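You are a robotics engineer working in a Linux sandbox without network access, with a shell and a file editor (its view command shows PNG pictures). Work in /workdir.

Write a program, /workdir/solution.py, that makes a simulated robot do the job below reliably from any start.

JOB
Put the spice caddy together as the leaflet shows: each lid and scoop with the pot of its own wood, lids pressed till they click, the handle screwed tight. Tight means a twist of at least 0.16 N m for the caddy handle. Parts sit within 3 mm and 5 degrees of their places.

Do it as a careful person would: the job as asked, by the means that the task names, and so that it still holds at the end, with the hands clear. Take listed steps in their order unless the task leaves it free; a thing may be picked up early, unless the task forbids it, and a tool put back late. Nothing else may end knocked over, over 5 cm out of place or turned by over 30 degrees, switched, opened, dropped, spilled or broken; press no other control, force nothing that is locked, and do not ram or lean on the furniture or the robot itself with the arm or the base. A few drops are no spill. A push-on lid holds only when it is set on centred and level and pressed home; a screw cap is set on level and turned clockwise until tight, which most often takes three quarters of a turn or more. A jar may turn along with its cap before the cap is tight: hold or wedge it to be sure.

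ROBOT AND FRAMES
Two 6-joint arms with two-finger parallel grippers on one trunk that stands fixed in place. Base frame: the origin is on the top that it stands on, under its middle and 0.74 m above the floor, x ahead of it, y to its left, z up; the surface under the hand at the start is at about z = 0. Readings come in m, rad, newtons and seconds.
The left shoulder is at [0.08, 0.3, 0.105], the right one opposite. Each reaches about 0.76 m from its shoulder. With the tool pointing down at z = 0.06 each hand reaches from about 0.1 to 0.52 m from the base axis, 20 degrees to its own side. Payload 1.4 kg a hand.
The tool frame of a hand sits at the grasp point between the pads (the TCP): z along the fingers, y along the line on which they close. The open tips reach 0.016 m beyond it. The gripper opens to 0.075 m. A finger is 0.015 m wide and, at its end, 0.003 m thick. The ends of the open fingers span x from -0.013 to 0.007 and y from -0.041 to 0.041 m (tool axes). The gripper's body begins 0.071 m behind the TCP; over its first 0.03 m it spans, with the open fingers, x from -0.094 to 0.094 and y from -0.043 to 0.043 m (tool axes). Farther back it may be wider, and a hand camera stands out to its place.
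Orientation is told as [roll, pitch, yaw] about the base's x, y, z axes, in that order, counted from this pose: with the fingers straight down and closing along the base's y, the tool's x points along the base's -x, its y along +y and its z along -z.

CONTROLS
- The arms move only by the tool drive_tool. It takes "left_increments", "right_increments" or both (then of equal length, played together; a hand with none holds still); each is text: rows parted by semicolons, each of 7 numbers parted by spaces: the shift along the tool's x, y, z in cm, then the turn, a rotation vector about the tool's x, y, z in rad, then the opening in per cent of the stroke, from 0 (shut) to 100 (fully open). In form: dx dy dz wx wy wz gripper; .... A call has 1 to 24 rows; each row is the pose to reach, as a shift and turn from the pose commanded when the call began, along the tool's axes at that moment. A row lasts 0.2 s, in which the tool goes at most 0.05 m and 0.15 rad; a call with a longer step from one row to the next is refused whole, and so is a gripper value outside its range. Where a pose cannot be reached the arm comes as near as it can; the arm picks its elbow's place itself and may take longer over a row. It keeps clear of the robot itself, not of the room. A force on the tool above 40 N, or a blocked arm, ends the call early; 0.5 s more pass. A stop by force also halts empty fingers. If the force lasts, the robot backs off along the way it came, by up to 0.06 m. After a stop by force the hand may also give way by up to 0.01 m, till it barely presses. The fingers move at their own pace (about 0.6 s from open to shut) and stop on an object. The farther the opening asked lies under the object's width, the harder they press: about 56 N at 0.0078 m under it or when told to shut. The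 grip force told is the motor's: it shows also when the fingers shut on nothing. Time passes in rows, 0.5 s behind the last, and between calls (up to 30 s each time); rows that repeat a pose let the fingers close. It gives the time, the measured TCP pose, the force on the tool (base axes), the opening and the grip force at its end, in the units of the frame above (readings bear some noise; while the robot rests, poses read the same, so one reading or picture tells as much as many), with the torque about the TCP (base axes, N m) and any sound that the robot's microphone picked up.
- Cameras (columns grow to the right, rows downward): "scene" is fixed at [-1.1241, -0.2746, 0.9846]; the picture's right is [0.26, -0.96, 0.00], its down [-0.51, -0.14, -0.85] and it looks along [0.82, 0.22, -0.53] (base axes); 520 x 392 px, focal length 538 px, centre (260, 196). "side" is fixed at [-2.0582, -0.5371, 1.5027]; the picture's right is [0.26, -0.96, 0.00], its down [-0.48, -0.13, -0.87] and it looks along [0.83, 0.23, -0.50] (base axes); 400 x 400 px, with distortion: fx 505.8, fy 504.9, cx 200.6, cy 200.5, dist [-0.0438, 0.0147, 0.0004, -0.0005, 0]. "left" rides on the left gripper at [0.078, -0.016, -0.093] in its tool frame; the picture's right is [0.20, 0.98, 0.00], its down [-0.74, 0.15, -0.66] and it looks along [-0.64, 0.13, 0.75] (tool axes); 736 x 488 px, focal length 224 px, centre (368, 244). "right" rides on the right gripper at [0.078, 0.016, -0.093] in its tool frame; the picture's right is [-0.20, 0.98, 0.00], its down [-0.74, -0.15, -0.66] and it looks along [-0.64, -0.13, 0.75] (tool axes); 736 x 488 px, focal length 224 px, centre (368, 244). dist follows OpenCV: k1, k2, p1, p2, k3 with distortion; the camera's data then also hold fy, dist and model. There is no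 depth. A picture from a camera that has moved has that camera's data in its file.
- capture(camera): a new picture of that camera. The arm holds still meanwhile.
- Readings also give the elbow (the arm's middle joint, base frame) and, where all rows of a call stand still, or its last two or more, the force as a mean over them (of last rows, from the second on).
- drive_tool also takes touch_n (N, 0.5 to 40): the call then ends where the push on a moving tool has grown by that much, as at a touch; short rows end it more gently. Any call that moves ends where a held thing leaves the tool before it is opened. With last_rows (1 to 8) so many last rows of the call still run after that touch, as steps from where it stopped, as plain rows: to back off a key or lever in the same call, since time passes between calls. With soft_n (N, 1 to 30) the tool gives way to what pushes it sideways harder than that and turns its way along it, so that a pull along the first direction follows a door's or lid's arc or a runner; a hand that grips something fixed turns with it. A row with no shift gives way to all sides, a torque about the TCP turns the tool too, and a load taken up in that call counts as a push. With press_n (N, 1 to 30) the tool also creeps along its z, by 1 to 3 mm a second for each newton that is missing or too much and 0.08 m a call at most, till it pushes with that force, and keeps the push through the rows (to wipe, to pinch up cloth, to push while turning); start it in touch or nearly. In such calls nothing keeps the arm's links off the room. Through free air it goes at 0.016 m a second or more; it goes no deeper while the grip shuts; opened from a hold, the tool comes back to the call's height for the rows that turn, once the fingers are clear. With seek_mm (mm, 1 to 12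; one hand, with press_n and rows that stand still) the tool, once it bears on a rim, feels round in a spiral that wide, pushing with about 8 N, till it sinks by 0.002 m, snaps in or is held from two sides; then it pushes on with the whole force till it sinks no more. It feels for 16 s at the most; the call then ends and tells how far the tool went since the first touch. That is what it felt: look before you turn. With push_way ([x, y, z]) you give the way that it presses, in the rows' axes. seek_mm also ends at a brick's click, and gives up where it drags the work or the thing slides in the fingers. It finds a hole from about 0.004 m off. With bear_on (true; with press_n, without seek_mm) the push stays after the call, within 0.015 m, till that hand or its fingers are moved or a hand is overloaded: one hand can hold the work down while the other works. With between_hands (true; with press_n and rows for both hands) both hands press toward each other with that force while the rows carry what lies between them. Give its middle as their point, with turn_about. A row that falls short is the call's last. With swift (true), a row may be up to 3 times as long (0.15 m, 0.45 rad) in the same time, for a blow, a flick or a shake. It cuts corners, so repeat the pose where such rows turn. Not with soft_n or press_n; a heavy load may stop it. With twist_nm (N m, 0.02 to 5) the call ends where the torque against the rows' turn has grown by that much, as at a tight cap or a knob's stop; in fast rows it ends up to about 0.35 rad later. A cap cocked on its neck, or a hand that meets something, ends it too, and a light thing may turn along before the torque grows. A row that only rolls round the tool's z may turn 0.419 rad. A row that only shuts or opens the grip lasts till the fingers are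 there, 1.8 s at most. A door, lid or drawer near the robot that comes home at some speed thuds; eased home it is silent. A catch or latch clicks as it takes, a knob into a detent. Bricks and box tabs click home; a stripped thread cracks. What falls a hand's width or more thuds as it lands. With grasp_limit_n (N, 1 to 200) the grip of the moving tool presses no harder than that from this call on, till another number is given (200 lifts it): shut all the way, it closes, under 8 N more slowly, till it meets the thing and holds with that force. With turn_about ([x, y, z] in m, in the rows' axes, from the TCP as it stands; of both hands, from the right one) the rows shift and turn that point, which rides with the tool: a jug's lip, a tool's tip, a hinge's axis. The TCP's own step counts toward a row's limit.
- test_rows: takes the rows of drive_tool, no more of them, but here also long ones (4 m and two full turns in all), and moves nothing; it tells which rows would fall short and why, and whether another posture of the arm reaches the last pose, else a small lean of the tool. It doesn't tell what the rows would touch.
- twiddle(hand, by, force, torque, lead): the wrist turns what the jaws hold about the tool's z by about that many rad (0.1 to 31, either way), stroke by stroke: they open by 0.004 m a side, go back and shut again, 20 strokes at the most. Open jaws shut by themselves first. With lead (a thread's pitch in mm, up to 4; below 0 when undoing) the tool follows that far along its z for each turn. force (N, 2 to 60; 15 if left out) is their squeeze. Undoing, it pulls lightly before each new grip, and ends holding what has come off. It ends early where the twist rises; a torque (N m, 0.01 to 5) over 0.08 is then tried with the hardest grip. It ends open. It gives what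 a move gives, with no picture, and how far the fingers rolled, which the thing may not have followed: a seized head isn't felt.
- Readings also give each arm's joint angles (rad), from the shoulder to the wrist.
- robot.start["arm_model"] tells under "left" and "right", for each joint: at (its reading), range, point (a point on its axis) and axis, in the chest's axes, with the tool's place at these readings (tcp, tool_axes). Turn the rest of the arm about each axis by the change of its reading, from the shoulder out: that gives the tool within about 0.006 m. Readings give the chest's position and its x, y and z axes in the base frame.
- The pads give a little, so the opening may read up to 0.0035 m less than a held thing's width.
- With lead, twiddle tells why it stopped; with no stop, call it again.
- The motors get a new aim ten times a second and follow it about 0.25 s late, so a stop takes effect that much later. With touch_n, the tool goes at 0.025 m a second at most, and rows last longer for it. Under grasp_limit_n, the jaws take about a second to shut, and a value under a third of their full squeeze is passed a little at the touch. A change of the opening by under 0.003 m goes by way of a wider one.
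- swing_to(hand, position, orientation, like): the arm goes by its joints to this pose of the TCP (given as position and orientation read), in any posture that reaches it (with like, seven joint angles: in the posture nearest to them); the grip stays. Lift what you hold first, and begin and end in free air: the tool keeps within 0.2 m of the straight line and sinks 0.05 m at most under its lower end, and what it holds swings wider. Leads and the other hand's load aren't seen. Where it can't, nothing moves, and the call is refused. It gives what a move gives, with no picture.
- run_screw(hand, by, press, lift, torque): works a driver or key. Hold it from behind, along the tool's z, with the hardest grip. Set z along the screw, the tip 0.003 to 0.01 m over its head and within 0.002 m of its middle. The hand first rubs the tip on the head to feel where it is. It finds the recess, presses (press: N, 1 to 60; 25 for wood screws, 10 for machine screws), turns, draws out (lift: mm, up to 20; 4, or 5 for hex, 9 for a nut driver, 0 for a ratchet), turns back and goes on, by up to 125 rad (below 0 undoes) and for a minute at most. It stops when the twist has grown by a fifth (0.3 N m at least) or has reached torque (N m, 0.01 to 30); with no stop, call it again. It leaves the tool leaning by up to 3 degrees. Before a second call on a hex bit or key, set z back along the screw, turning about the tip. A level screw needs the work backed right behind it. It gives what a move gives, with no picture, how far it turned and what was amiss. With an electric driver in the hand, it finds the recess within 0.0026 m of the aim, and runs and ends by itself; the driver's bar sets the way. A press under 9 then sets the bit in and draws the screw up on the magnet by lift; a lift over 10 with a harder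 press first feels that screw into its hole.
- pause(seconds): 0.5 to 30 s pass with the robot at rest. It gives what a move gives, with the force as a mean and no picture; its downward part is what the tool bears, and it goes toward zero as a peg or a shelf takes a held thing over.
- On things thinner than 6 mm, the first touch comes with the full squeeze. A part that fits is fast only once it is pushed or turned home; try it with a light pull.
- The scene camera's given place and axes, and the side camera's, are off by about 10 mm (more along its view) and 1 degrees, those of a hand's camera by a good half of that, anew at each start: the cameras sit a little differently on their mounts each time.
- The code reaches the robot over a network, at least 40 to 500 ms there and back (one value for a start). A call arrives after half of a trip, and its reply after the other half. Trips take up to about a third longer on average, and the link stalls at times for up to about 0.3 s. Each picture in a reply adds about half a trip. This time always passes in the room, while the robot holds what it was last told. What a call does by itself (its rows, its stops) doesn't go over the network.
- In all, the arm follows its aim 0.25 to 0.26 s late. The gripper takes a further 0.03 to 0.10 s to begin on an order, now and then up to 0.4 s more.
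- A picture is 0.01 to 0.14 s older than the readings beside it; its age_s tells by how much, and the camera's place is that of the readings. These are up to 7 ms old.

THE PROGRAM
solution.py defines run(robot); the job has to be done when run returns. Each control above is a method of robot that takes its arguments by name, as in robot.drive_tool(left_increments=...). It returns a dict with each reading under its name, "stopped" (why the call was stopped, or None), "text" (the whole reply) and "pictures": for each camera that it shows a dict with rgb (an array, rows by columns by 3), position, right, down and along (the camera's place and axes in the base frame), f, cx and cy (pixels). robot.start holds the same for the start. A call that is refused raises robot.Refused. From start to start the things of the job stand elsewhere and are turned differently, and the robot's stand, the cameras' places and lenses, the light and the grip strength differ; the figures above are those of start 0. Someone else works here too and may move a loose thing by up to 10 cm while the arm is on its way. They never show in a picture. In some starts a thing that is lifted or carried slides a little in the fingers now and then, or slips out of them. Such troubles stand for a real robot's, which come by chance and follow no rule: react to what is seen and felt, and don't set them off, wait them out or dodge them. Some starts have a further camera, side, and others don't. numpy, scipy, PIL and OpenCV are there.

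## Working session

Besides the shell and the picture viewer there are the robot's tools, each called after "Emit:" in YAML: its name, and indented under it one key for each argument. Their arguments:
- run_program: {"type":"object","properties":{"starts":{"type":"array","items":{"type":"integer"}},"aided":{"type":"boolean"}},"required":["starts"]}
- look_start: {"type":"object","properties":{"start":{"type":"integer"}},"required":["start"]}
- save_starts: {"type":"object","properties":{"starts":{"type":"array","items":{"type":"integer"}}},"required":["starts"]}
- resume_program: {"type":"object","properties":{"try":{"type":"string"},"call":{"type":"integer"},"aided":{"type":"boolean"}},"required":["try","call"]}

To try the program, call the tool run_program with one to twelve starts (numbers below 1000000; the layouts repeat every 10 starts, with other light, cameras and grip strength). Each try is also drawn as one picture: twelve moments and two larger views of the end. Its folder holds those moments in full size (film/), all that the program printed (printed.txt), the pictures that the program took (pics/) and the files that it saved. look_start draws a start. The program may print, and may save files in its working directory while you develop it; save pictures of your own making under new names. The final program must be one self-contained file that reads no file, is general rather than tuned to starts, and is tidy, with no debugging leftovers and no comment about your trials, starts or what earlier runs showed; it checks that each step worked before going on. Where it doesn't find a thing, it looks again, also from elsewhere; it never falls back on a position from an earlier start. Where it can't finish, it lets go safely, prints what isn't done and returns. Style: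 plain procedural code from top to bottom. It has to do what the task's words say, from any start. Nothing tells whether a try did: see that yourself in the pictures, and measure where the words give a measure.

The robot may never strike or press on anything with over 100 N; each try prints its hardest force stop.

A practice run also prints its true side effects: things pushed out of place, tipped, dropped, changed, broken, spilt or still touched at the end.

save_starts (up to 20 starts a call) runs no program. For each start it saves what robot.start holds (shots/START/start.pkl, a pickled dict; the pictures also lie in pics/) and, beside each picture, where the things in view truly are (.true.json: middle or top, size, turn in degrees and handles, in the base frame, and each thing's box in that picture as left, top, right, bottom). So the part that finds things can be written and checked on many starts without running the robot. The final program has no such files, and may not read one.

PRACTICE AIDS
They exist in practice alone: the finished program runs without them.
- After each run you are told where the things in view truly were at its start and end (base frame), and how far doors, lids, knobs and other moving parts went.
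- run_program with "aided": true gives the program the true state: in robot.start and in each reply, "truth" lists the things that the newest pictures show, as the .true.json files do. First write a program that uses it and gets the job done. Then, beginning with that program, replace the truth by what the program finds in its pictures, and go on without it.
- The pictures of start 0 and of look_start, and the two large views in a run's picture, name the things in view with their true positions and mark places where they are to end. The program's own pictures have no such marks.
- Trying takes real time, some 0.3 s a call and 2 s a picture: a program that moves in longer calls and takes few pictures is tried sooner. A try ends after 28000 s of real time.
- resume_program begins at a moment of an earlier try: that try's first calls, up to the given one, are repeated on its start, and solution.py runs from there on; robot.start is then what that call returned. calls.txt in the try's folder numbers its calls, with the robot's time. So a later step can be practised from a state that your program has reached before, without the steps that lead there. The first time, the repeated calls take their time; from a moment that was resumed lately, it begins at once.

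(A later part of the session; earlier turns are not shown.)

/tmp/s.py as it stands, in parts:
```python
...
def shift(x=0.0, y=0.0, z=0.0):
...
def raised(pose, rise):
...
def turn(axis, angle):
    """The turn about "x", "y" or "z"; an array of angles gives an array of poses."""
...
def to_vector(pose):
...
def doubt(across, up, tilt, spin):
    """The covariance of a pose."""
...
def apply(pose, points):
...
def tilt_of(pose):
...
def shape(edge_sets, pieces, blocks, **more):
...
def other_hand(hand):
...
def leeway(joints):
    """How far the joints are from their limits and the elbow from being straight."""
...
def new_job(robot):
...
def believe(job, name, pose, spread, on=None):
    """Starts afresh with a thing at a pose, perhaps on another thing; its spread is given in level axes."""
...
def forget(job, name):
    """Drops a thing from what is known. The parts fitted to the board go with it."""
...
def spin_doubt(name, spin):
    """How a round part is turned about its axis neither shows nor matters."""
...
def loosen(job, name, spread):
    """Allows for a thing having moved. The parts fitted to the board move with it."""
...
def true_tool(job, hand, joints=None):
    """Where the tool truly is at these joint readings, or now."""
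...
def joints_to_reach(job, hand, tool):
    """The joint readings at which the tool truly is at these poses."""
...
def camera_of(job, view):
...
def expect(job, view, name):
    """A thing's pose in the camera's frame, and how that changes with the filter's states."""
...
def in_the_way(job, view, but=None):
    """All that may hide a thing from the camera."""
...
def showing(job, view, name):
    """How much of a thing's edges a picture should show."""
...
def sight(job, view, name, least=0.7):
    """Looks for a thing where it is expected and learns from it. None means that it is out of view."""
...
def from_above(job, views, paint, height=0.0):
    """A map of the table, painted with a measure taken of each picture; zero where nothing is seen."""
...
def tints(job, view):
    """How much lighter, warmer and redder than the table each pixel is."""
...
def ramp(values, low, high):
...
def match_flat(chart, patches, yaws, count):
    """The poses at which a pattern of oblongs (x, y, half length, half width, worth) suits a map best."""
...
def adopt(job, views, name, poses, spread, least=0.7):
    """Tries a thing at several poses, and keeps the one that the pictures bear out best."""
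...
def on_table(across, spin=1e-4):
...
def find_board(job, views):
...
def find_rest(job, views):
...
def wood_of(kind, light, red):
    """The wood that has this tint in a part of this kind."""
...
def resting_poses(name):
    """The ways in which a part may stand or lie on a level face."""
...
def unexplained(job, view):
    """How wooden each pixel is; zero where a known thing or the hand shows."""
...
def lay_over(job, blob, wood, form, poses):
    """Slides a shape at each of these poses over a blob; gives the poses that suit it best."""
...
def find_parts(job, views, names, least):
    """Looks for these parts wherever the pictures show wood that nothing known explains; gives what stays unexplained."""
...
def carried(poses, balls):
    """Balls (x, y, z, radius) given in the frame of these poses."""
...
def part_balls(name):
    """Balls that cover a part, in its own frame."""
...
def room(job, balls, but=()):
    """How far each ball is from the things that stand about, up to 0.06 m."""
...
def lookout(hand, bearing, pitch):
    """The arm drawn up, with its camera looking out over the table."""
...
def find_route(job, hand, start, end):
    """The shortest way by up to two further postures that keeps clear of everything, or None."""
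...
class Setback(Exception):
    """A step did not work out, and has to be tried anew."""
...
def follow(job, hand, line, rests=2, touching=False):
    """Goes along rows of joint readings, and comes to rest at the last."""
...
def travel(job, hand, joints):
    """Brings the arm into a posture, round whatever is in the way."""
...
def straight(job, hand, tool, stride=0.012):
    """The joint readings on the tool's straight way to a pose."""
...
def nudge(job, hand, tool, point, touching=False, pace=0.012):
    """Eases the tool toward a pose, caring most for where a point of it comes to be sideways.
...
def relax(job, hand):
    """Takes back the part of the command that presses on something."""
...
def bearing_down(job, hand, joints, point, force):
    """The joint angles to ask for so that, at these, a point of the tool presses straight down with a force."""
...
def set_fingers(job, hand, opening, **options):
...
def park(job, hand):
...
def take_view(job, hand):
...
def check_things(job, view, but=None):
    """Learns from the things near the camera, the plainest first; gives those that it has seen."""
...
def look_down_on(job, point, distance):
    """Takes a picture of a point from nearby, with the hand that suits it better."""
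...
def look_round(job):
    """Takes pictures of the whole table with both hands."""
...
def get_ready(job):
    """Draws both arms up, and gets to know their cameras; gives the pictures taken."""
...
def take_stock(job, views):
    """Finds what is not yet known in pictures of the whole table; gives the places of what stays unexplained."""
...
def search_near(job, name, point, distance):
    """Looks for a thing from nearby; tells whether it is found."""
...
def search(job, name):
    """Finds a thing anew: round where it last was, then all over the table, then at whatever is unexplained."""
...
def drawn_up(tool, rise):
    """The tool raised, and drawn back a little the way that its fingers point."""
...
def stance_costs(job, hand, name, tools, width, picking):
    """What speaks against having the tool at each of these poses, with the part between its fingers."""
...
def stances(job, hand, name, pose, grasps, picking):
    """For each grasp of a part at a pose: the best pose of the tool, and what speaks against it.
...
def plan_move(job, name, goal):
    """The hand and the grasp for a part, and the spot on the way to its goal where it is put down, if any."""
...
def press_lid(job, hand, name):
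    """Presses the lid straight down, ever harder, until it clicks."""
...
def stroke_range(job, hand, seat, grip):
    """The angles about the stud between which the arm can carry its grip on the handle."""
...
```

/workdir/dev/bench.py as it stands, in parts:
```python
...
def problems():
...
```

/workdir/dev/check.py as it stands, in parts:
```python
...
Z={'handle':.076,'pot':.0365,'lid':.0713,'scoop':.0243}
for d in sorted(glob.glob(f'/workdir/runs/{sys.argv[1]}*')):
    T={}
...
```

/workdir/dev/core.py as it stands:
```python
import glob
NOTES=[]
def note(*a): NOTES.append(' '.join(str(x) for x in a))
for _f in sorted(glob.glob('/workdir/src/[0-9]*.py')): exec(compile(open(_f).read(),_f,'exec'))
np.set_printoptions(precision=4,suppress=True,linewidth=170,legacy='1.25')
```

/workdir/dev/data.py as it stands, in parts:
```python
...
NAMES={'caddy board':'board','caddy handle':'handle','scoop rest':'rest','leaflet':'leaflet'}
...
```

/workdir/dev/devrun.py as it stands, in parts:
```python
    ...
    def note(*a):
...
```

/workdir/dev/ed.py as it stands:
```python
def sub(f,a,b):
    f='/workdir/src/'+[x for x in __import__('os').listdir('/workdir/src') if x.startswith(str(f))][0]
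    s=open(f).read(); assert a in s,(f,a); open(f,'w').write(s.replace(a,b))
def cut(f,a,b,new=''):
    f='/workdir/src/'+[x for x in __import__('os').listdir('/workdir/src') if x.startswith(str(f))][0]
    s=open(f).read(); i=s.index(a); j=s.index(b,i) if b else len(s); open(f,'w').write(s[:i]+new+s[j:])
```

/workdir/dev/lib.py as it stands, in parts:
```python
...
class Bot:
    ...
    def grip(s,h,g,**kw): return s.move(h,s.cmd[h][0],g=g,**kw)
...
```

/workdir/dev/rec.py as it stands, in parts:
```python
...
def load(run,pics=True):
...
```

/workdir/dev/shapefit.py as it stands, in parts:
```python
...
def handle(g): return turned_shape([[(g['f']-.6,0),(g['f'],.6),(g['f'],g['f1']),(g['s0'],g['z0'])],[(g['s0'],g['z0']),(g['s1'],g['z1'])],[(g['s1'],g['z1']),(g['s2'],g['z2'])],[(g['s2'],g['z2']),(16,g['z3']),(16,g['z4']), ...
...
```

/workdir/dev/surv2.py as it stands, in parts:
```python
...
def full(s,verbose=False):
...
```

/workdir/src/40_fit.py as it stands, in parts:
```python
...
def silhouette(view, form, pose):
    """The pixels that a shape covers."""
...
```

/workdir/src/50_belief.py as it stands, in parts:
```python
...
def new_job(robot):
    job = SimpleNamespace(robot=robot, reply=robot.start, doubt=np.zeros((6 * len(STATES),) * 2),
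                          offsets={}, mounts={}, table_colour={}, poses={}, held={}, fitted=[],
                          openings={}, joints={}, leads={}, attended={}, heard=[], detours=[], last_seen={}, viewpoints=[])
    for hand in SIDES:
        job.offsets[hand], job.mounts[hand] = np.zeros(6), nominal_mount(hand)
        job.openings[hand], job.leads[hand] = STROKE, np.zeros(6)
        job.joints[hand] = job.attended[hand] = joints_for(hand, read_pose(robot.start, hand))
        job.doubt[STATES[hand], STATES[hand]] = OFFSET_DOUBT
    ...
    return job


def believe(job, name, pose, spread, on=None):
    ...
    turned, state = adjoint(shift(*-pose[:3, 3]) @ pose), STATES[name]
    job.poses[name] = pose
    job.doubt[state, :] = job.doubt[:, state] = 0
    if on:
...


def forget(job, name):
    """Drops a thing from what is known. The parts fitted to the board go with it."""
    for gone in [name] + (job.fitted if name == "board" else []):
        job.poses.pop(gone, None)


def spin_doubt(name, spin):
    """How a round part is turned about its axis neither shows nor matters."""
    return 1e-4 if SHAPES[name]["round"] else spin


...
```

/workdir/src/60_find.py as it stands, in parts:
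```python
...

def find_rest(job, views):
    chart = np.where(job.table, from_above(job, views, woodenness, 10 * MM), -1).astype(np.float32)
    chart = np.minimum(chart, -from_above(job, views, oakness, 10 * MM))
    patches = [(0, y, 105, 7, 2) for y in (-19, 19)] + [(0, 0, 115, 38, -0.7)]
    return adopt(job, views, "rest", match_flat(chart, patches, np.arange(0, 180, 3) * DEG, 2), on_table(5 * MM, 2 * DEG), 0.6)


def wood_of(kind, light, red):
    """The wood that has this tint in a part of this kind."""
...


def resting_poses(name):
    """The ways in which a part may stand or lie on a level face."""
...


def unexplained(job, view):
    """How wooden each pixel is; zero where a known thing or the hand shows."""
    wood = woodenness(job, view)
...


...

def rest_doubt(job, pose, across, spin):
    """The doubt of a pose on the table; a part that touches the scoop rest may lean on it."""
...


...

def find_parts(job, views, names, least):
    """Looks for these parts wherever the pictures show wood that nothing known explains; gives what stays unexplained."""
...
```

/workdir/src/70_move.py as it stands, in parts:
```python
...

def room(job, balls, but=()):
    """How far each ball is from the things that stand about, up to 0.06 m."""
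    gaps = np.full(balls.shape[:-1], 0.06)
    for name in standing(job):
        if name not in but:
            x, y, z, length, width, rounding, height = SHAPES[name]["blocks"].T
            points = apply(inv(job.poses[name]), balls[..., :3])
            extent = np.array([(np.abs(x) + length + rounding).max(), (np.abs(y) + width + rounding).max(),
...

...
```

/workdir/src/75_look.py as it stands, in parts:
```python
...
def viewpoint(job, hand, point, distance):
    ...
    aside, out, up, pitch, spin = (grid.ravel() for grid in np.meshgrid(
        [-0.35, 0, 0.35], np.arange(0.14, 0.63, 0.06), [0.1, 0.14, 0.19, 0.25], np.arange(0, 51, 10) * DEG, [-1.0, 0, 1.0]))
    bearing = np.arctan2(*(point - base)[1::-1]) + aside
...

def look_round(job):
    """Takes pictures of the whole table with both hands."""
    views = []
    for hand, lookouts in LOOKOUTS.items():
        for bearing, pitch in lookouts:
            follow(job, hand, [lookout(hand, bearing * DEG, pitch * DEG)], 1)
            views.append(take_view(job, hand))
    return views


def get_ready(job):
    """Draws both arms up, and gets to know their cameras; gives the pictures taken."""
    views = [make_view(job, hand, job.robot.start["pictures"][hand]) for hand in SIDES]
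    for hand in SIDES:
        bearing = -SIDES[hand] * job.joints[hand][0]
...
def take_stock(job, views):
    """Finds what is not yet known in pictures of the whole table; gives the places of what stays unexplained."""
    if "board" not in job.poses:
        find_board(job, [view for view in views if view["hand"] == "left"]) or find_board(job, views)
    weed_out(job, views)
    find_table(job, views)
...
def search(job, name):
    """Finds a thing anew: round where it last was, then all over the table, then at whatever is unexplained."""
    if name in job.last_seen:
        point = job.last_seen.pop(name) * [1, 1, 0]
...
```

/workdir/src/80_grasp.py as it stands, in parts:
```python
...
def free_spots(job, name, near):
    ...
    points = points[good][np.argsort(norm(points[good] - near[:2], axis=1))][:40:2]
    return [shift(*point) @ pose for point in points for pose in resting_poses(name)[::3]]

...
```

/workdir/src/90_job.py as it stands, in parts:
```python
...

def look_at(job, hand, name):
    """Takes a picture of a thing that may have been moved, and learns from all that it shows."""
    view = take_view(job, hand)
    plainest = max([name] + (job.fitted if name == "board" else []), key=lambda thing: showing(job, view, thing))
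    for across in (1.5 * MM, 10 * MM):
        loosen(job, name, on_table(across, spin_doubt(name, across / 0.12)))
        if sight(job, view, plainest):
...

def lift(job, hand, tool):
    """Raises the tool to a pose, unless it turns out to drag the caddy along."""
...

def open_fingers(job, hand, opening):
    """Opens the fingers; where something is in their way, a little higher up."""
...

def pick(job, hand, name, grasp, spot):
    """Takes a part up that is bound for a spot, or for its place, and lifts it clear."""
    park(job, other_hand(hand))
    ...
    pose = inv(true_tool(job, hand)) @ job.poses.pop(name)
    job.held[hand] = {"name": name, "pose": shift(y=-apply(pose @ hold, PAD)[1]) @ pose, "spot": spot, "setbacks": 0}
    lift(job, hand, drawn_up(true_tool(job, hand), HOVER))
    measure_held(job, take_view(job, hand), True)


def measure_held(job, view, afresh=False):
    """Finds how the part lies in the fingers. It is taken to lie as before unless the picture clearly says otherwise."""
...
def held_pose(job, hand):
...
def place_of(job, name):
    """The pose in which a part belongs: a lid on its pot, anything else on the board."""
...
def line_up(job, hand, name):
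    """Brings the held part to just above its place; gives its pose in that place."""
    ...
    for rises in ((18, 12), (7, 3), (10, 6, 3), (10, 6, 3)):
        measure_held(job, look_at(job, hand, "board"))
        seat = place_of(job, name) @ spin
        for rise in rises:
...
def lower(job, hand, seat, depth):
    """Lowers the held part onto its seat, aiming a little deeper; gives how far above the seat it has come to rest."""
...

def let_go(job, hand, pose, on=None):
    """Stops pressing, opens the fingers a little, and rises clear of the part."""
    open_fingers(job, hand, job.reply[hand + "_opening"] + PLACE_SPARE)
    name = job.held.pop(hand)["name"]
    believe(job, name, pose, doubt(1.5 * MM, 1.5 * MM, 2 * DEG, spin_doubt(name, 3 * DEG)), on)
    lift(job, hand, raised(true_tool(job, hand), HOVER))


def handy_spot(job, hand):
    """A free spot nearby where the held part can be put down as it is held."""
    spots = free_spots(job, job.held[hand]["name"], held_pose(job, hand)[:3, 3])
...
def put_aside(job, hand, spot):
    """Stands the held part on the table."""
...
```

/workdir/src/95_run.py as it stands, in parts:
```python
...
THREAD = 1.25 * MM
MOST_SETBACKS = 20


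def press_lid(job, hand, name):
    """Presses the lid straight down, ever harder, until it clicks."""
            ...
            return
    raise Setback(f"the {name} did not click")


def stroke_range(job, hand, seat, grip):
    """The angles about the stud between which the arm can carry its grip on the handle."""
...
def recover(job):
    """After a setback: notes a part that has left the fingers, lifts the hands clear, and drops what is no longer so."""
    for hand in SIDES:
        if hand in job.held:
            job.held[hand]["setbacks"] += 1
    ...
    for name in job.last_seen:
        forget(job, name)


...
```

```bash
cd /workdir/dev; export OMP_NUM_THREADS=1 OPENBLAS_NUM_THREADS=1; python - <<'EOF'
from ed import *
cut(60,"def find_rest(","def wood_of(",'''def find_rest(job, views):
    inland = cv2.erode(job.table.astype(np.uint8), np.ones((9, 9))) > 0
    chart = np.where(inland, from_above(job, views, unexplained, 10 * MM), -1).astype(np.float32)
    patches = [(0, y, 105, 7, 2) for y in (-19, 19)] + [(0, 0, 115, 38, -0.7)]
    return adopt(job, views, "rest", match_flat(chart, patches, np.arange(0, 180, 3) * DEG, 3), on_table(5 * MM, 2 * DEG), 0.6)


''')
EOF
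python surv2.py 20 2>&1 | cut -c1-1500
```

```text
20 [-0.4  0.5 -0.   1.8 -0.7  0.9] [-0.1  0.1 -0.1 -0.9 -0.5  0.3] 43.0 missing []
found ash lid 0.8 0.24; blob [10.4596 40.9574] 0.27 ash scoop 0.13; found walnut lid 0.88 0.28; blob [ 13.7722 -15.1683] 0.28 walnut scoop 0.49; found walnut pot 0.91 0.29; blob [ 10.6007 -12.5566] 0.29 None 0.0; blob [24.6549 -8.2506] 0.29 walnut scoop 0.51; blob [ 13.7412 -11.9484] 0.29 walnut scoop 0.73; blob [ 19.7772 -47.5233] 0.29 ash scoop 0.33; blob [11.16    9.8647] 0.3 cherry scoop 0.76; blob [ 13.7249 -13.0226] 0.3 ash scoop 0.79; blob [ 40.4008 -16.7597] 0.3 None 0.0; found cherry lid 0.87 0.31; blob [15.5489 10.3526] 0.31 cherry scoop 0.76; blob [24.2207 -8.0946] 0.33 walnut scoop 0.73; found cherry pot 0.99 0.34; blob [24.0327 -7.8482] 0.36 walnut scoop 0.77; blob [-18.8423  11.9769] 0.37 ash scoop 0.05; blob [23.4283  2.2324] 0.38 None 0.0; blob [25.6317 -0.5383] 0.38 walnut scoop 0.39; blob [20.5791 -1.2879] 0.38 walnut scoop 0.42; found walnut scoop 0.81 0.38; blob [22.7264  0.3938] 0.39 None 0.0; blob [19.7036 -2.1049] 0.39 None 0.0; blob [ 41.6753 -17.8585] 0.4 None 0.0; blob [22.7776  1.1545] 0.4 None 0.0; blob [22.574   1.1722] 0.4 None 0.0; found cherry scoop 0.81 0.41; blob [25.9494 -0.4604] 0.42 None 0.0; blob [14.344  -9.9785] 0.42 None 0.0; blob [14.0817 -9.7911] 0.46 ash scoop 0.77; blob [-4.2884 24.161 ] 0.57 ash scoop 0.09; blob [72.8359 22.2536] 0.66 ash pot 0.67; blob [ 9.2086 38.627 ] 0.68 None 0.0; blob [72.3689 22.5278] 0.69 ash pot 0.7; blob [11.3429 41.6004] 0.69 None 0.0; found handle 0.93 0.7; blob [74.9061 24.2105] 0.77 ash pot 0.79; blo
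   board         .+.++++..+++ [0.  0.  0.2] 0.3 0 0
   leaflet       ++.++++.++++ [2.4 1.8 4.9] -0.5 1 0
   rest          ....+++..++- [ 1.  -1.  -0.2] -179.6 0 0
   handle        ...++...+++. [ 6.7  3.1 -0.1] -139.0 0 0
   ash pot       +..-+...+++. [ 4.7  1.8 -0.2] -57.0 0 0
   cherry pot    .+.++.+.+++. [ 4.   1.8 -0.1] -50.0 0 0
   walnut pot    .+.++.++.+++ [ 1.5  2.3 -0. ] 159.0 0 0
   ash lid       +...-.+...++ [ 1.8 -1.4 -0.2] 40.0 0 0
   cherry lid    ++.+++..--+. [ 2.5 -0.2  0.2] 145.0 0 0
   walnut lid    ..........+. [-0.9 -0.8 -0. ] -59.0 0 0
   ash scoop     ....--....-+ [ -6.2   8.8 -10.3] -26.3 6 0
   cherry scoop  .....++..+++ [-0.2 -0.7 -0. ] 0.6 0 0
   walnut scoop  +...+.+..+++ [ 1.6 -0.3 -0.9] -0.3 29 30
```

```bash
cd /workdir/dev; export OMP_NUM_THREADS=1 OPENBLAS_NUM_THREADS=1; python - <<'EOF'
from ed import *
cut(60,"def rest_doubt(","def find_parts(",'''def near_rest(job, point, margin):
    return "rest" in job.poses and (np.abs(apply(inv(job.poses["rest"]), point)[:2]) < np.add([0.105, 0.026], margin)).all()


def rest_doubt(job, pose, across, spin):
    """The doubt of a pose on the table; a part that touches the scoop rest may lean on it."""
    return doubt(across, 4 * MM, 12 * DEG, spin) if near_rest(job, pose[:3, 3], 0.03) else on_table(across, spin)


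def likely_poses(job, name, point):
    """The groups of poses in which a part may be near a point."""
    groups = [upright_poses(name)]
    if SHAPES[name]["kind"] == "scoop" and near_rest(job, point, 0.05):
        groups.append(raised(groups[0], 14 * MM))
        groups += [raised(groups[0] @ turn("x", roll * DEG), 2 * MM) for roll in (-25, 25)]
    return groups


def try_part(job, blob, wood, name):
    """How well a part explains a blob, at the pose that does so best."""
    view, form, best = blob["view"], SHAPES[name], {"score": 0.0}
    camera, others = camera_of(job, view), in_the_way(job, view)
    light, _, red = tints(job, view)
    for pose in [pose for group in likely_poses(job, name, blob["foot"]) for pose in lay_over(job, blob, wood, form, group)]:
        believe(job, name, pose, rest_doubt(job, pose, 0.01, spin_doubt(name, 12 * DEG)))
        guess, slopes = expect(job, view, name)
        seen = fit(view, form, guess, slopes @ job.doubt @ slopes.T + SHAPE_DOUBT, others, (6, 4, 3, 3, 2, 2))
        del job.poses[name]
        covered = silhouette(view, form, seen["pose"]).astype(np.uint8)
        inner = (cv2.erode(covered, np.ones((3, 3))) > 0) & (wood != 0)
        if seen["count"] < 15 or inner.sum() < 20 or seen["strain"] > 5:
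            continue
        if name != "handle" and not name.startswith(wood_of(form["kind"], np.median(light[inner]), np.median(red[inner]))):
            continue
        around = cv2.dilate(covered, np.ones((9, 9))) > cv2.dilate(covered, np.ones((3, 3)))
        overlap = -room(job, carried(camera @ seen["pose"], part_balls(name))).min()
        score = (seen["support"] * np.mean(wood[inner] > 0) * (1 - np.mean(wood[around] > 0) / 2)
                 - 0.2 * ramp(overlap, 5 * MM, 10 * MM))
        if score > best["score"]:
            best = {"score": score, "name": name, "pose": pose, "seen": seen}
    return best


''')
cut(60,"def resting_poses(","def unexplained(",'''def upright_poses(name):
    """The ways in which a part may stand on a level face."""
    return turn("z", np.arange(1 if SHAPES[name]["round"] else 24) * 15 * DEG)


''')
sub(80,"resting_poses(name)","upright_poses(name)")
EOF
python surv2.py 20 28 2>&1 | grep -v "^   [blh]\| pot  \| lid  " | sed 's/blob [^;]*;//g' | cut -c1-500
```

```text
20 [-0.4  0.5 -0.1  1.9 -0.7  0.9] [-0.1  0.1 -0.  -0.9 -0.5  0.3] 58.2 missing []
found ash lid 0.8 0.24;  found walnut lid 0.88 0.28;  found walnut pot 0.91 0.29;      found ash scoop 0.95 0.3;  found cherry lid 0.88 0.31;   found cherry pot 0.99 0.34;      found walnut scoop 0.82 0.38;               found handle 0.93 0.7;   found ash pot 0.89 0.83;       found cherry scoop 0.75 0.3
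   rest          ....+++..++- [ 0.9 -1.1 -0.2] -179.6 0 0
   ash scoop     ....++....++ [ 0.7 -1.1 -0.2] -0.4 1 0
   cherry scoop  .....++..+++ [-0.3 -0.6 -0. ] 1.0 0 0
   walnut scoop  +...+.+..+++ [ 1.6 -0.3 -1. ] -0.3 29 30
28 [ 0.2  0.4 -0.1 -0.7 -0.1 -0.9] [-0.1  0.1  0.1  0.2  0.5 -1.1] 35.1 missing []
found cherry scoop 0.87 0.21; found cherry pot 0.98 0.22;  found ash lid 1.0 0.26; found walnut lid 0.98 0.27;  found walnut scoop 0.87 0.28;    found walnut pot 0.91 0.31; found cherry lid 0.82 0.31;   found ash scoop 0.83 0.34;      found ash pot 0.99 0.39;     found handle 0.96 0.49
   rest          .....++...++ [-1.6  0.8 -0.2] 179.5 0 0
   ash scoop     +...+++..+++ [-1.2 -0.4 -0.1] -0.6 0 0
   cherry scoop  +...--....++ [-1.8 -1.3 -0.2] -0.5 0 0
   walnut scoop  .....+....+. [-1.4  0.4 -0.1] -0.5 20 20
```

```bash
cd /workdir/dev; export OMP_NUM_THREADS=1 OPENBLAS_NUM_THREADS=1; cat > t4.py <<'EOF'
from bench import *
R=collections.defaultdict(list)
for r,n,job,v,nm,st,P,S,oth in problems():
    if ' ' not in nm and nm!='board': continue
    s=fit(v,SHAPES[nm],P,S,oth)
    if s['support']<.75: continue
    m=cv2.erode(silhouette(v,SHAPES[nm],s['pose']).astype(np.uint8),np.ones((3,3)))>0
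    for f,p,_ in oth:
        if f['kind']!='board' and f['kind']!='rest' and (nm=='board' or f['kind'] in('fingers',) or p[2,3]<s['pose'][2,3]+.02): m&=~silhouette(v,f,p)
    if m.sum()<50: continue
    l,w,rd=[np.median(x[m]) for x in tints(job,v)]; R[nm,st].append((l,w,rd,nm=='board' or nm.startswith(wood_of(SHAPES[nm]['kind'],l,rd))))
for k,x in sorted(R.items()):
    x=np.array(x); print('%-22s'%' '.join(k),len(x),*['%5.2f..%5.2f |'%(x[:,i].min(),x[:,i].max()) for i in range(3)],int((x[:,3]==0).sum()))
EOF
python t4.py
```

```text
ash lid fitted         17  0.13.. 0.79 |  0.30.. 0.69 |  0.09.. 0.28 | 0
ash lid held           9 -0.12.. 0.45 |  0.66.. 0.70 |  0.26.. 0.28 | 2
ash lid loose          14 -0.13.. 0.52 |  0.54.. 0.69 |  0.16.. 0.28 | 1
ash pot fitted         19 -0.56.. 0.19 |  0.79.. 1.15 |  0.32.. 0.47 | 2
ash pot held           14 -0.56.. 0.18 |  0.71.. 1.00 |  0.27.. 0.41 | 1
ash pot loose          8 -0.43..-0.01 |  0.70.. 0.76 |  0.27.. 0.30 | 0
ash scoop fitted       16 -0.13.. 0.71 |  0.42.. 0.75 |  0.12.. 0.31 | 3
ash scoop held         10 -0.55.. 0.32 |  0.48.. 0.72 |  0.13.. 0.30 | 5
ash scoop loose        8 -0.21.. 0.35 |  0.42.. 0.66 |  0.13.. 0.28 | 1
board loose            93 -0.15.. 0.39 |  0.67.. 1.04 |  0.22.. 0.43 | 0
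cherry lid fitted      19 -0.36.. 0.10 |  0.91.. 1.21 |  0.37.. 0.65 | 1
cherry lid held        10 -0.52..-0.12 |  1.00.. 1.21 |  0.56.. 0.65 | 0
cherry lid loose       6 -0.51..-0.09 |  1.03.. 1.23 |  0.57.. 0.67 | 0
cherry pot fitted      30 -1.14..-0.61 |  1.22.. 1.50 |  0.63.. 0.77 | 0
cherry pot held        16 -1.04..-0.33 |  1.17.. 1.42 |  0.62.. 0.72 | 0
cherry pot loose       13 -0.87..-0.47 |  1.14.. 1.28 |  0.61.. 0.68 | 0
cherry scoop fitted    10 -0.53.. 0.11 |  1.07.. 1.29 |  0.47.. 0.62 | 0
cherry scoop held      19 -0.47.. 0.08 |  1.12.. 1.26 |  0.54.. 0.62 | 0
cherry scoop loose     30 -1.11.. 0.01 |  0.95.. 1.23 |  0.42.. 0.64 | 2
walnut lid fitted      15 -0.82..-0.34 |  0.62.. 0.80 |  0.35.. 0.42 | 0
walnut lid held        6 -1.11..-0.61 |  0.66.. 0.79 |  0.36.. 0.42 | 0
walnut lid loose       7 -0.93..-0.57 |  0.69.. 0.73 |  0.37.. 0.40 | 0
walnut pot fitted      14 -1.20..-0.69 |  0.80.. 1.01 |  0.42.. 0.49 | 0
walnut pot held        15 -1.16..-0.76 |  0.67.. 1.01 |  0.37.. 0.49 | 2
walnut pot loose       14 -1.40..-0.87 |  0.63.. 0.89 |  0.36.. 0.47 | 0
walnut scoop fitted    2 -0.64..-0.35 |  0.80.. 0.89 |  0.40.. 0.44 | 0
walnut scoop held      11 -1.19..-0.49 |  0.75.. 0.86 |  0.38.. 0.43 | 0
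walnut scoop loose     27 -1.00..-0.17 |  0.69.. 0.85 |  0.36.. 0.42 | 0
```

```bash
cd /workdir/dev; export OMP_NUM_THREADS=1 OPENBLAS_NUM_THREADS=1; python - <<'EOF'
from ed import *
cut(75,"def look_round(","def get_ready(",'''def look_round(job):
    """Takes pictures of the whole table with both hands, from other places each time."""
    views, aside = [], (0, 14, -14)[job.rounds % 3]
    job.rounds += 1
    for hand, lookouts in LOOKOUTS.items():
        for bearing, pitch in lookouts:
            joints = lookout(hand, (bearing + aside) * DEG, pitch * DEG)
            if find_route(job, hand, job.joints[hand], joints) is not None:
                travel(job, hand, joints)
                views.append(take_view(job, hand))
    return views


''')
sub(50,"last_seen={}, viewpoints=[])","last_seen={}, viewpoints=[], rounds=0)")
cut(90,"def look_at(","def lift(",'''def look_at(job, name, view):
    """Finds a thing that may have been moved in a picture, and learns from all that it shows; gives what it has seen."""
    plainest = max([name] + (job.fitted if name == "board" else []), key=lambda thing: showing(job, view, thing))
    for across in (1.5 * MM, 10 * MM):
        loosen(job, name, on_table(across, spin_doubt(name, across / 0.12)))
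        if sight(job, view, plainest):
            return [plainest] + check_things(job, view, plainest)
    job.last_seen[name] = job.poses[name][:3, 3]
    raise Setback(f"the {name} is not where it was")


''')
sub(90,"look_at(job, hand, name)\n        for rise","look_at(job, name, take_view(job, hand))\n        for rise")
sub(90,'''        measure_held(job, look_at(job, hand, "board"))
''','''        view = take_view(job, hand)
        look_at(job, "board", view)
        measure_held(job, view)
''')
sub(90,'''    job.held[hand] = {"name": name, "pose": shift(y=-apply(pose @ hold, PAD)[1]) @ pose, "spot": spot, "setbacks": 0}
    lift(job, hand, drawn_up(true_tool(job, hand), HOVER))
    measure_held(job, take_view(job, hand), True)
''','''    job.held[hand] = {"name": name, "pose": shift(y=-apply(pose @ hold, PAD)[1]) @ pose, "spot": spot, "setbacks": 0}
''')
sub(90,'''def pick(job, hand, name, grasp, spot):
    """Takes a part up that is bound for a spot, or for its place, and lifts it clear."""''','''def grip(job, hand, name, grasp, spot=None):
    """Closes the fingers on a part that is bound for a spot, or for its place."""''')
cut(95,"def stroke_range(",None,'''def stroke_range(job, hand, seat, hold):
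    """The angles about the stud between which the arm can carry its hold on the handle."""
    angles = np.arange(-12, 13) * 10 * DEG
    blocked = ~np.isfinite(stance_costs(job, hand, "handle", seat @ turn("z", angles) @ hold, 32 * MM, False))
    return (max([-2.2, *angles[blocked & (angles < 0)]]) + 10 * DEG, min([2.2, *angles[blocked & (angles > 0)]]) - 10 * DEG)


def screw_handle(job, hand, seat):
    """Turns the handle down its stud, stroke by stroke, until it is tight."""
    hold = inv(job.held[hand]["pose"])
    height = (inv(seat) @ held_pose(job, hand))[2, 3]
    last, first = stroke_range(job, hand, seat, hold)
    note("strokes", last / DEG, first / DEG, height / MM)
    if first - last < 20 * DEG:
        raise Setback("there is no room to turn the handle")
    angle, turned, tightened, twists, gain = 0.0, 0.0, 0.0, [0.05], 0.0
    job.on_stud = True

    def way(start, end):
        angles = np.linspace(start, end, 2 + int(abs(end - start) / 0.12))[1:]
        sunk = min(THREAD * turned / 2 / np.pi, max(height, 0))
        return joints_to_reach(job, hand, raised(seat, height - sunk) @ turn("z", angles) @ hold)

    while gain < TIGHT:
        if turned > 7 * 2 * np.pi or tightened > 35 * DEG:
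            raise Setback("the handle does not get tight")
        if angle < last + 2 * DEG:
            open_fingers(job, hand, 46 * MM)
            follow(job, hand, way(angle, first))
            close_fingers(job, hand, "handle", 32 * MM)
            angle = first
        step = min(np.clip(TIGHT + 0.05 - gain, 3 * DEG, 20 * DEG), angle - last)
        force = 4 if gain < 0.08 else 10
        follow(job, hand, [bearing_down(job, hand, joints, PAD, force) for joints in way(angle, angle - step)], 0, True)
        angle, turned = angle - step, turned + step
        twists.append(job.reply[hand + "_torque"][2])
        gain = twists[-1] - np.median(twists)
        tightened += step * (gain > 0.15)
        note("turned", round(turned / DEG), twists[-1], (inv(seat) @ held_pose(job, hand))[:3, 3] / MM)


def misplacement(job, name):
    """How far a part is from its place, as a share of what is allowed."""
    miss = inv(place_of(job, name)) @ job.poses[name]
    angle = tilt_of(miss) if SHAPES[name]["round"] else norm(to_vector(miss)[3:])
    note("placed", name, to_vector(miss) / [MM, MM, MM, DEG, DEG, DEG])
    return max(norm(miss[:3, 3]) / (3 * MM), angle / (5 * DEG))


def check_fitted(job, names, view):
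    """Checks that parts sit in their places; one that the picture leaves in doubt is looked at from elsewhere."""
    seen, distances = set(), [0.2, 0.17, 0.24] * len(names)
    while True:
        seen.update(look_at(job, "board", view))
        doubtful = [name for name in names if name not in seen or misplacement(job, name) > 0.9]
        if not doubtful:
            return
        name = doubtful[0]
        if job.looks.count(name) >= 3:
            break
        view = look_down_on(job, job.poses[name][:3, 3], distances.pop(0))
    job.fitted.remove(name)
    raise Setback(f"the {name} does not sit in its place")
''')
EOF
```

```text
(no output)
```

```bash
cd /workdir; grep -h " lift " runs/021*/notes.txt runs/020*/notes.txt | sed 's/.*, //; s/\]//' | sort -n | tr '\n' ' '; echo; grep -h "turned" runs/021_start32/notes.txt | awk 'NR%6==0' | cut -c1-70; grep -h turned runs/021_start32/notes.txt | tail -4; awk '$1>=440 && $1<=470' runs/021_start32/notes.txt | grep -v "blob\|held\|travel" | cut -c1-140 | grep -v "see [^b]"
```

```text
-2.57 -2.49 -2.3 -2.28 -2.27 -2.23 -2.22 -2.19 -2.12 -2.11 -2.1 -2.1 -2.01 -2.0 -2.0 -2.0 -1.99 -1.97 -1.97 -1.97 -1.94 -1.93 -1.92 -1.9 -1.89 -1.88 -1.86 -1.84 -1.84 -1.84 -1.83 -1.82 -1.79 -1.78 -1.78 -1.78 -1.74 -1.73 -1.72 -1.71 -1.7 -1.7 -1.68 -1.68 -1.66 -1.66 -1.65 -1.64 -1.64 -1.64 -1.64 -1.64 -1.63 -1.61 -1.59 -1.58 -1.57 -1.57 -1.56 -1.52 -1.5 -1.47 -1.44 -1.44 -1.38 -1.35 -1.32 -1.32 -1.29 -1.28 -1.28 -1.28 -1.28 -1.11 -1.07 -0.87 -0.79 -0.63 
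55 turned 97 0.05 [-0.6 -0.4  4.1]
61 turned 205 0.06 [-1.6  1.5  3.6]
72 turned 314 0.09 [-0.7  0.6  3.5]
83 turned 418 0.05 [-0.8 -1.9  3.4]
89 turned 529 0.04 [-2.4  1.4  3.1]
100 turned 632 0.05 [-3.2 -1.9  2.4]
111 turned 740 0.09 [-1.3 -2.4  2.2]
117 turned 853 0.06 [-5.1  2.7  1.8]
128 turned 954 0.04 [-5.5 -2.   1.3]
139 turned 1059 0.05 [-1.8 -3.3  0.5]
145 turned 1169 0.08 [-7.3  2.9  0.2]
156 turned 1274 0.05 [-5.7 -1.6  0.4]
167 turned 1378 0.07 [-2.  -2.9 -0.1]
169 turned 1412 0.08 [-4.4 -2.6  0. ]
170 turned 1429 0.1 [-5.8 -1.9 -0. ]
171 turned 1445 0.32 [-6.7 -1.2 -0.2]
172 turned 1449 0.33 [-7.1 -1.1 -0.5]
441 drive r 28  miss [ 1.7 -0.7 -3.1] F [0.4, 2.5, 0.0] 0.0177  
442    see board 1.0 68 0.8 [ 1.7 -0.8  1.  -0.1 -0.1 -0. ]
443 drive r 9  miss [ 0.6 -0.   6.8] F [1.7, 1.9, 5.6] 0.0177  
443 lowered [ 0.2 -0.6  2.7 -0.4 -0.3  0.2]
444 drive r 2  miss [0.5 0.  0.4] F [1.7, 1.1, 0.4] 0.0177  
445 drive r 1  miss [1.4 0.2 0.3] F [1.2, 0.6, 0.0] 0.0263  
446 drive r 5  miss [-0.3 -1.1 -1.4] F [0.6, -0.5, -1.3] 0.0263  
446 lift [0.11, 0.06, -1.28]
447 drive r 5  miss [0.1 0.5 0.4] F [-0.1, 0.6, -1.2] 0.0263  
447 STEP walnut scoop
447 plan walnut scoop left 37 direct 3.8 3.8 0.0 3.8
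448 drive r 19  miss [ 2.2 -1.3  2.1] F [1.5, 0.4, 1.3] 0.0263  
450 drive l 26  miss [-3.5  2.3  0.5] F [-0.3, 2.7, -1.5] 0.0351  
451    see board 1.0 65 1.2 [-0.   0.2 -0.3  0.3 -0.1 -0.2]
452 drive l 7  miss [-1.7 -3.  -0.2] F [-0.8, 0.9, 0.0] 0.0351  
453 drive l 10  miss [ 0.3  1.2 -3. ] F [0.0, -3.0, -0.5] 0.0351  
454    see board 1.0 74 2.5 [ 1.  -0.8  0.2  0.3  0.1  0.3]
455 drive l 7  miss [-0.   0.7 -0.6] F [-0.1, -2.8, 1.1] 0.0351  
456 drive l 5  miss [ 1.  -1.6  4.5] F [0.0, 0.2, 1.0] 0.0351  
456 at grasp [-1.7  0.8 -4.6 -0.1 -0.9  0. ]
457 drive l 1  miss [-0.1  0.3 -0.4] F [-0.3, -0.2, 1.2] 0.0136  
457 gripped walnut scoop 0.0136 0.015 49.6
458 drive l 5  miss [-0.7  1.8 -4.9] F [-0.8, -0.1, -1.7] 0.0136  
458 lift [-0.35, 1.09, -2.3]
459 drive l 5  miss [-0.4 -0.4  0.1] F [0.2, -0.3, -1.0] 0.0136  
461 drive l 21  miss [1.1 0.3 1.2] F [0.1, -0.5, 1.2] 0.0136  
462    see board 0.63 61 1.5 [-3.1 -0.  -1.9  0.  -0.2  0. ]
462    see board 0.52 74 1.8 [ -3.3 -15.5  -2.   -0.1   0.2  -0. ]
462 SETBACK the board is not where it was
463 drive l 2  miss [ 0.1 -0.1 -0.3] F [0.6, -0.5, 0.5] 0.0136  
464 drive l 5  miss [-2.6  1.3 -2.3] F [-1.1, -0.5, -2.3] 0.0136  
464 STEP walnut scoop
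465 drive l 6  miss [-1.3  9.2  2.8] F [-0.2, 3.6, -2.7] 0.0133  
467 drive l 5  miss [  3.6 -12.9  -2.6] F [2.1, -1.9, 0.5] 0.0133  
468    see board 0.73 73 1.2 [-1.8 -1.9 -0.2 -0.1 -0.   0.2]
469 drive l 10  miss [-1.5 -1.2 -0. ] F [-2.7, 0.6, -1.3] 0.0133  
470 drive l 6  miss [-0.9  0.6  0.5] F [-2.0, -0.1, 0.2] 0.0133  
470 line up [ 1.   5.7 25.5  0.1 -0.9 -0.1]
```

```bash
cd /workdir/dev; export OMP_NUM_THREADS=1 OPENBLAS_NUM_THREADS=1; cat > moved.py <<'EOF'
"python moved.py run : when things truly moved (aided runs)"
from data import *
import sys,os
for d in sorted(glob.glob(f'/workdir/runs/{sys.argv[1]}*')):
    T={}; out=[]; n0=int(open(d+'/n0.txt').read())
    for k,(n,kw,r) in enumerate(load(os.path.basename(d),False)):
        for t in r.get('truth') or []:
            nm=NAMES.get(t['name'])
            if nm in (sys.argv[2:] or ('board','rest','leaflet')):
                if nm in T and (norm(np.subtract(t['centre'],T[nm]['centre']))>.0025 or abs(t['yaw']-T[nm]['yaw'])>1.5 or abs(t['tilt']-T[nm]['tilt'])>3):
                    out.append(f"{k+n0} {nm} {(np.subtract(t['centre'],T[nm]['centre'])*1000).round().astype(int)} {t['yaw']-T[nm]['yaw']:.0f} t{t['tilt']}"); T[nm]=t
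                T.setdefault(nm,t)
    print(os.path.basename(d),'; '.join(out))
EOF
python moved.py 021; python moved.py 01[0-6]; grep -h "turned\|strokes" ../runs/021_start3[345]/notes.txt | awk '/strokes/ || NR%12==0' | cut -c1-70 | paste - - -
```

```text
021_start32 111 board [2 2 0] -1 t0; 465 board [  4 -33   0] -3 t0
021_start33 
021_start34 
021_start35 113 board [2 1 0] -2 t0
44 strokes -60.0 70.0 5.3691	59 turned 180 0.1 [ 2.3 -0.5  5.2]	79 turned 376 0.12 [0.9 2.4 3.5]
95 turned 579 0.06 [1.8 0.2 2.3]	115 turned 780 0.05 [2.  1.9 2.2]	131 turned 969 0.06 [ 2.2  0.  -0.1]
151 turned 1179 0.11 [ 2.8  2.2 -0.5]	171 turned 1379 0.07 [-0.7  1.2 -0.5]	44 strokes -80.0 80.0 5.232
55 turned 98 0.04 [-1.3 -2.4  6.3]	72 turned 313 0.07 [-1.7 -0.   3.4]	89 turned 527 0.03 [1.  2.8 3.1]
111 turned 739 0.07 [-0.8  0.3  1.6]	128 turned 954 0.06 [-1.2  0.   2.1]	145 turned 1167 0.07 [2.3 1.8 0.3]
167 turned 1378 0.02 [-0.2 -0.9 -0.4]	44 strokes -70.0 70.0 4.9892	54 turned 108 0.07 [0.4 1.4 4.7]
70 turned 319 0.05 [3.7 0.6 3.6]	90 turned 528 0.09 [0.7 2.2 3.5]	106 turned 742 0.06 [-0.1  2.7  1. ]
126 turned 946 0.11 [-0.3  2.9  2.2]	142 turned 1150 0.05 [-1.1  3.1  1.4]	162 turned 1365 0.1 [-0.8  1.  -1.1]Traceback (most recent call last):
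  File "/workdir/dev/moved.py", line 5, in <module>
    T={}; out=[]; n0=int(open(d+'/n0.txt').read())
                         ~~~~^^^^^^^^^^^^^
FileNotFoundError: [Errno 2] No such file or directory: '/workdir/runs/010_start31/n0.txt'
```

```bash
cd /workdir/dev; export OMP_NUM_THREADS=1 OPENBLAS_NUM_THREADS=1; python - <<'EOF'
from ed import *
# ghosts
cut(50,"def forget(","def spin_doubt(",'''def forget(job, name):
    """Drops a thing from what is known, but for keeping clear of where it was. The parts fitted to the board go with it."""
    for gone in [name] + (job.fitted if name == "board" else []):
        if gone in job.poses:
            job.lost[gone] = job.poses.pop(gone)


''')
sub(50,"    job.poses[name] = pose\n    job.doubt[state, :] = job.doubt[:, state] = 0","    job.poses[name] = pose\n    job.doubt[state, :] = job.doubt[:, state] = 0")
sub(50,"""poses={}, held={}, fitted=[],
                          openings={}, joints={}, leads={}, attended={}, heard=[], detours=[], last_seen={}, viewpoints=[], rounds=0)""",
"""openings={}, joints={}, leads={}, attended={},
                          poses={}, lost={}, held={}, fitted=[], fast=[], heard=[], detours=[], viewpoints=[], rounds=0)""")
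sub(60,"    forget(job, name)\n    if trials:","    for tried in [name] + (job.fitted if name == \"board\" else []):\n        del job.poses[tried]\n    if trials:")
cut(70,"def room(","            x, y, z, length",'''def room(job, balls, but=()):
    """How far each ball is from the things that stand about, or stood there when last seen, up to 0.06 m."""
    gaps, poses = np.full(balls.shape[:-1], 0.06), {**job.lost, **job.poses}
    for name in THINGS:
        if name in poses and name not in but:
''')
sub(70,"apply(inv(job.poses[name]), balls[..., :3])","apply(inv(poses[name]), balls[..., :3])")
sub(60,"part_balls(name))).min()","part_balls(name)), [other for other in THINGS if other not in job.poses]).min()")
sub(75,"[0.1, 0.14, 0.19, 0.25]","[0.1, 0.14, 0.19, 0.25] if \"board\" in job.poses else [0.21, 0.26]")
cut(75,"    if name in job.last_seen:","    for hand in SIDES:\n        park",'''    if name in job.lost:
        point = job.lost[name][:3, 3] * [1, 1, 0]
        if any(search_near(job, name, point, distance) for distance in (0.28, 0.28, 0.33)):
            return
''')
cut(90,"def look_at(","def open_fingers(",'''def look_at(job, name, view):
    """Finds a thing that may have been moved in a picture, and learns from all that it shows; gives what it has seen."""
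    signs = sorted([name] + (job.fitted if name == "board" else []), key=lambda sign: -showing(job, view, sign))
    for across in (1.5 * MM, 10 * MM):
        loosen(job, name, on_table(across, spin_doubt(name, across / 0.12)))
        for sign in signs[:3]:
            if sight(job, view, sign):
                return [sign] + check_things(job, view, sign)
    forget(job, name)
    raise Setback(f"the {name} is not where it was")


def lift(job, hand, tool):
    """Raises the tool to a pose, unless it turns out to drag the caddy along."""
    start, line = job.joints[hand], straight(job, hand, tool, 8 * MM)
    follow(job, hand, line[:3])
    note("lift", job.reply[hand + "_mean force"])
    if job.reply[hand + "_mean force"][2] < -5.5:
        follow(job, hand, [line[0], start], touching=True)
        if hand in job.held:
            job.held[hand]["caught"] = True
        else:
            set_fingers(job, hand, job.reply[hand + "_opening"] - 3 * MM)
        raise Setback(f"the {hand} hand is caught")
    if len(line) > 3:
        follow(job, hand, line[3:])


''')
cut(90,"def grip(","def measure_held(",'''def close_fingers(job, hand, name, width):
    set_fingers(job, hand, 0)
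    note("gripped", name, job.reply[hand + "_opening"], width, job.reply[hand + "_finger_force"])
    if not -5 * MM < job.reply[hand + "_opening"] - width < 4 * MM:
        open_fingers(job, hand, width + PICK_SPARE)
        raise Setback(f"the fingers did not close on the {name} as they should")


def grip(job, hand, name, grasp, spot):
    """Closes the fingers on a part that is bound for a spot on the table, or else for its place."""
    park(job, other_hand(hand))
    tool = stances(job, hand, name, job.poses[name], [grasp], True)[0][0]
    hold = inv(job.poses[name]) @ tool
    job.openings[hand] = min(STROKE, grasp["width"] + PICK_SPARE)
    travel(job, hand, joints_to_reach(job, hand, drawn_up(tool, HOVER)))
    for rises in ((30, 18), (8, 0)):
        look_at(job, "board" if name in job.fitted else name, take_view(job, hand))
        for rise in rises:
            nudge(job, hand, drawn_up(job.poses[name] @ hold, rise * MM), PAD)
    note("at grasp", to_vector(inv(job.poses[name] @ hold) @ true_tool(job, hand)) / [MM, MM, MM, DEG, DEG, DEG])
    close_fingers(job, hand, name, grasp["width"])
    pose = inv(true_tool(job, hand)) @ job.poses.pop(name)
    job.lost.pop(name, None)
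    job.held[hand] = {"name": name, "pose": shift(y=-apply(pose @ hold, PAD)[1]) @ pose, "spot": spot,
                      "setbacks": 0, "caught": name in job.fitted}
    job.fitted = [part for part in job.fitted if part != name]


''')
cut(90,"def let_go(","def handy_spot(",'''def let_go(job, hand, pose, on=None):
    """Stops pressing, opens the fingers a little, and rises clear of the part."""
    open_fingers(job, hand, job.reply[hand + "_opening"] + PLACE_SPARE)
    name = job.held.pop(hand)["name"]
    believe(job, name, pose, doubt(1.5 * MM, 1.5 * MM, 2 * DEG, spin_doubt(name, 3 * DEG)), on)
    job.fitted += [name] if on else []
    lift(job, hand, raised(true_tool(job, hand), HOVER))


''')
sub(95,"    job.on_stud = True\n","    job.held[hand][\"caught\"] = True\n")
sub(95,"MOST_SETBACKS = 20\n","MOST_SETBACKS = 10\n")
cut(95,"def check_fitted(",None,'''def check_fitted(job, name, seen):
    """Checks that a part sits in its place; while what has been seen leaves that in doubt, looks at it from elsewhere."""
    for distance in (0.2, 0.17, 0.24):
        if name not in seen or misplacement(job, name) > 0.85:
            loosen(job, name, doubt(1.5 * MM, 1.5 * MM, 2 * DEG, spin_doubt(name, 3 * DEG)))
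            seen += look_at(job, "board", look_down_on(job, job.poses[name][:3, 3], distance))
    if name in seen and misplacement(job, name) <= 1:
        return
    if name in job.fast:
        print(f"The {name} is fast, but the pictures do not show it well.")
        return
    job.fitted.remove(name)
    raise Setback(f"the {name} does not sit in its place")


def put_in(job, hand, name):
    """Lowers the held part into its place; gives its pose there."""
    kind = SHAPES[name]["kind"]
    seat = line_up(job, hand, name)
    job.heard.clear()
    gap = lower(job, hand, seat, {"handle": -2, "lid": 0}.get(kind, 3) * MM)
    if gap > {"handle": 9, "pot": 4.5, "lid": 5, "scoop": 6}[kind] * MM:
        raise Setback(f"the {name} did not go into its place")
    return seat


def fit_part(job, hand, name):
    """Puts the held part into its place, makes it fast, and checks it."""
    held = job.held[hand]
    seat = shift(z=place_of(job, name)[2, 3] - held_pose(job, hand)[2, 3]) @ held_pose(job, hand) if held["caught"] else put_in(job, hand, name)
    if SHAPES[name]["kind"] in FASTENINGS:
        FASTENINGS[SHAPES[name]["kind"]](job, hand, seat)
        job.fast.append(name)
    held["caught"] = True
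    let_go(job, hand, place_of(job, name), "board")
    check_fitted(job, name, look_at(job, "board", take_view(job, hand)))


def undone(job):
    """The parts that are not yet in their places and fast, in the leaflet's order."""
    return [name for name in PLACES if name not in (job.fast if SHAPES[name]["kind"] in FASTENINGS else job.fitted)]


def advance(job, name):
    """Brings a part into its place, or to where it can be taken there from."""
    for needed in ["board"] + [name] * (not job.held):
        if needed not in job.poses:
            search(job, needed)
    if not job.held:
        hand, grasp, spot = plan_move(job, name, place_of(job, name))
        grip(job, hand, name, grasp, spot)
        if not job.held[hand]["caught"]:
            lift(job, hand, drawn_up(true_tool(job, hand), HOVER))
            measure_held(job, take_view(job, hand), True)
    [(hand, held)] = job.held.items()
    if held["name"] != name or held["setbacks"] > 3:
        put_aside(job, hand, handy_spot(job, hand))
    elif held["spot"] is not None:
        put_aside(job, hand, held["spot"])
    else:
        fit_part(job, hand, name)


def check_caddy(job):
    """Looks the whole caddy over once more."""
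    if "board" not in job.poses:
        search(job, "board")
    for name in job.fitted:
        loosen(job, name, doubt(0.7 * MM, 0.7 * MM, 1 * DEG, spin_doubt(name, 2 * DEG)))
    seen = look_at(job, "board", look_down_on(job, job.poses["board"][:3, 3], 0.27))
    for name in PLACES:
        check_fitted(job, name, seen)


def recover(job):
    """After a setback: notes a part that has left the fingers, leaves one that is caught, and lifts the hands clear."""
    for hand, held in list(job.held.items()):
        held["setbacks"] += 1
        relax(job, hand)
        if held["caught"]:
            let_go(job, hand, place_of(job, held["name"]), "board")
        elif job.reply[hand + "_opening"] < 4 * MM:
            job.lost[held["name"]] = shift(*held_pose(job, hand)[:2, 3])
            del job.held[hand]
    for hand in SIDES:
        height = 0.16 if "board" in job.poses else 0.2
        tools = raised(true_tool(job, hand), np.arange(0.01, height - true_tool(job, hand)[2, 3], 0.01))
        tools = tools[np.cumprod(leeway(joints_to_reach(job, hand, tools)) > 0.03) > 0]
        if len(tools):
            lift(job, hand, tools[-1])


def assemble(job):
    """Fits part after part and checks the whole; a step that has too many setbacks ends the work."""
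    setbacks, upset = [], False
    while True:
        step = (undone(job) + ["whole caddy"])[0]
        if setbacks.count(step) + job.detours.count(step) > MOST_SETBACKS:
            raise Setback(f"too much has gone wrong with the {step}")
        note("STEP", step)
        try:
            if upset:
                recover(job)
            elif undone(job):
                advance(job, step)
            else:
                return check_caddy(job)
            upset = False
        except Setback as setback:
            print(f"Trying again: {setback}.")
            note("SETBACK", setback)
            setbacks.append(step)
            upset = True


def finish(job):
    """Puts down whatever is still held, and draws both hands clear."""
    for attempt in range(3):
        try:
            if attempt or job.held:
                recover(job)
            for hand in list(job.held):
                put_aside(job, hand, handy_spot(job, hand))
            for hand in SIDES:
                park(job, hand)
            return
        except Setback as setback:
            print(f"While finishing, {setback}.")


def run(robot):
    job = new_job(robot)
    try:
        take_stock(job, get_ready(job))
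        assemble(job)
    except Setback as setback:
        print(f"Giving up: {setback}.")
    finish(job)
    print("Not done: " + ", ".join(undone(job)) + "." if undone(job) else "The caddy is put together.")
''')
sub(95,"def press_lid(job, hand, name):","def press_lid(job, hand, seat):")
sub(95,'raise Setback(f"the {name} did not click")','raise Setback("the lid did not click")')
sub(95,"def misplacement(",'''FASTENINGS = {"handle": screw_handle, "lid": press_lid}


def misplacement(''')
sub(75,"""    if "board" not in job.poses:
        find_board(job, [view for view in views if view["hand"] == "left"]) or find_board(job, views)
""","""    if "board" not in job.poses:
        find_board(job, [view for view in views if view["hand"] == "left"]) or find_board(job, views)
""")
EOF
grep -n "last_seen\|forget(" ../src/*.py; grep -n "^def pick\|pick(" ../src/*.py *.py
```

```text
../src/50_belief.py:55:def forget(job, name):
../src/75_look.py:103:            forget(job, name)
../src/90_job.py:18:    forget(job, name)
```

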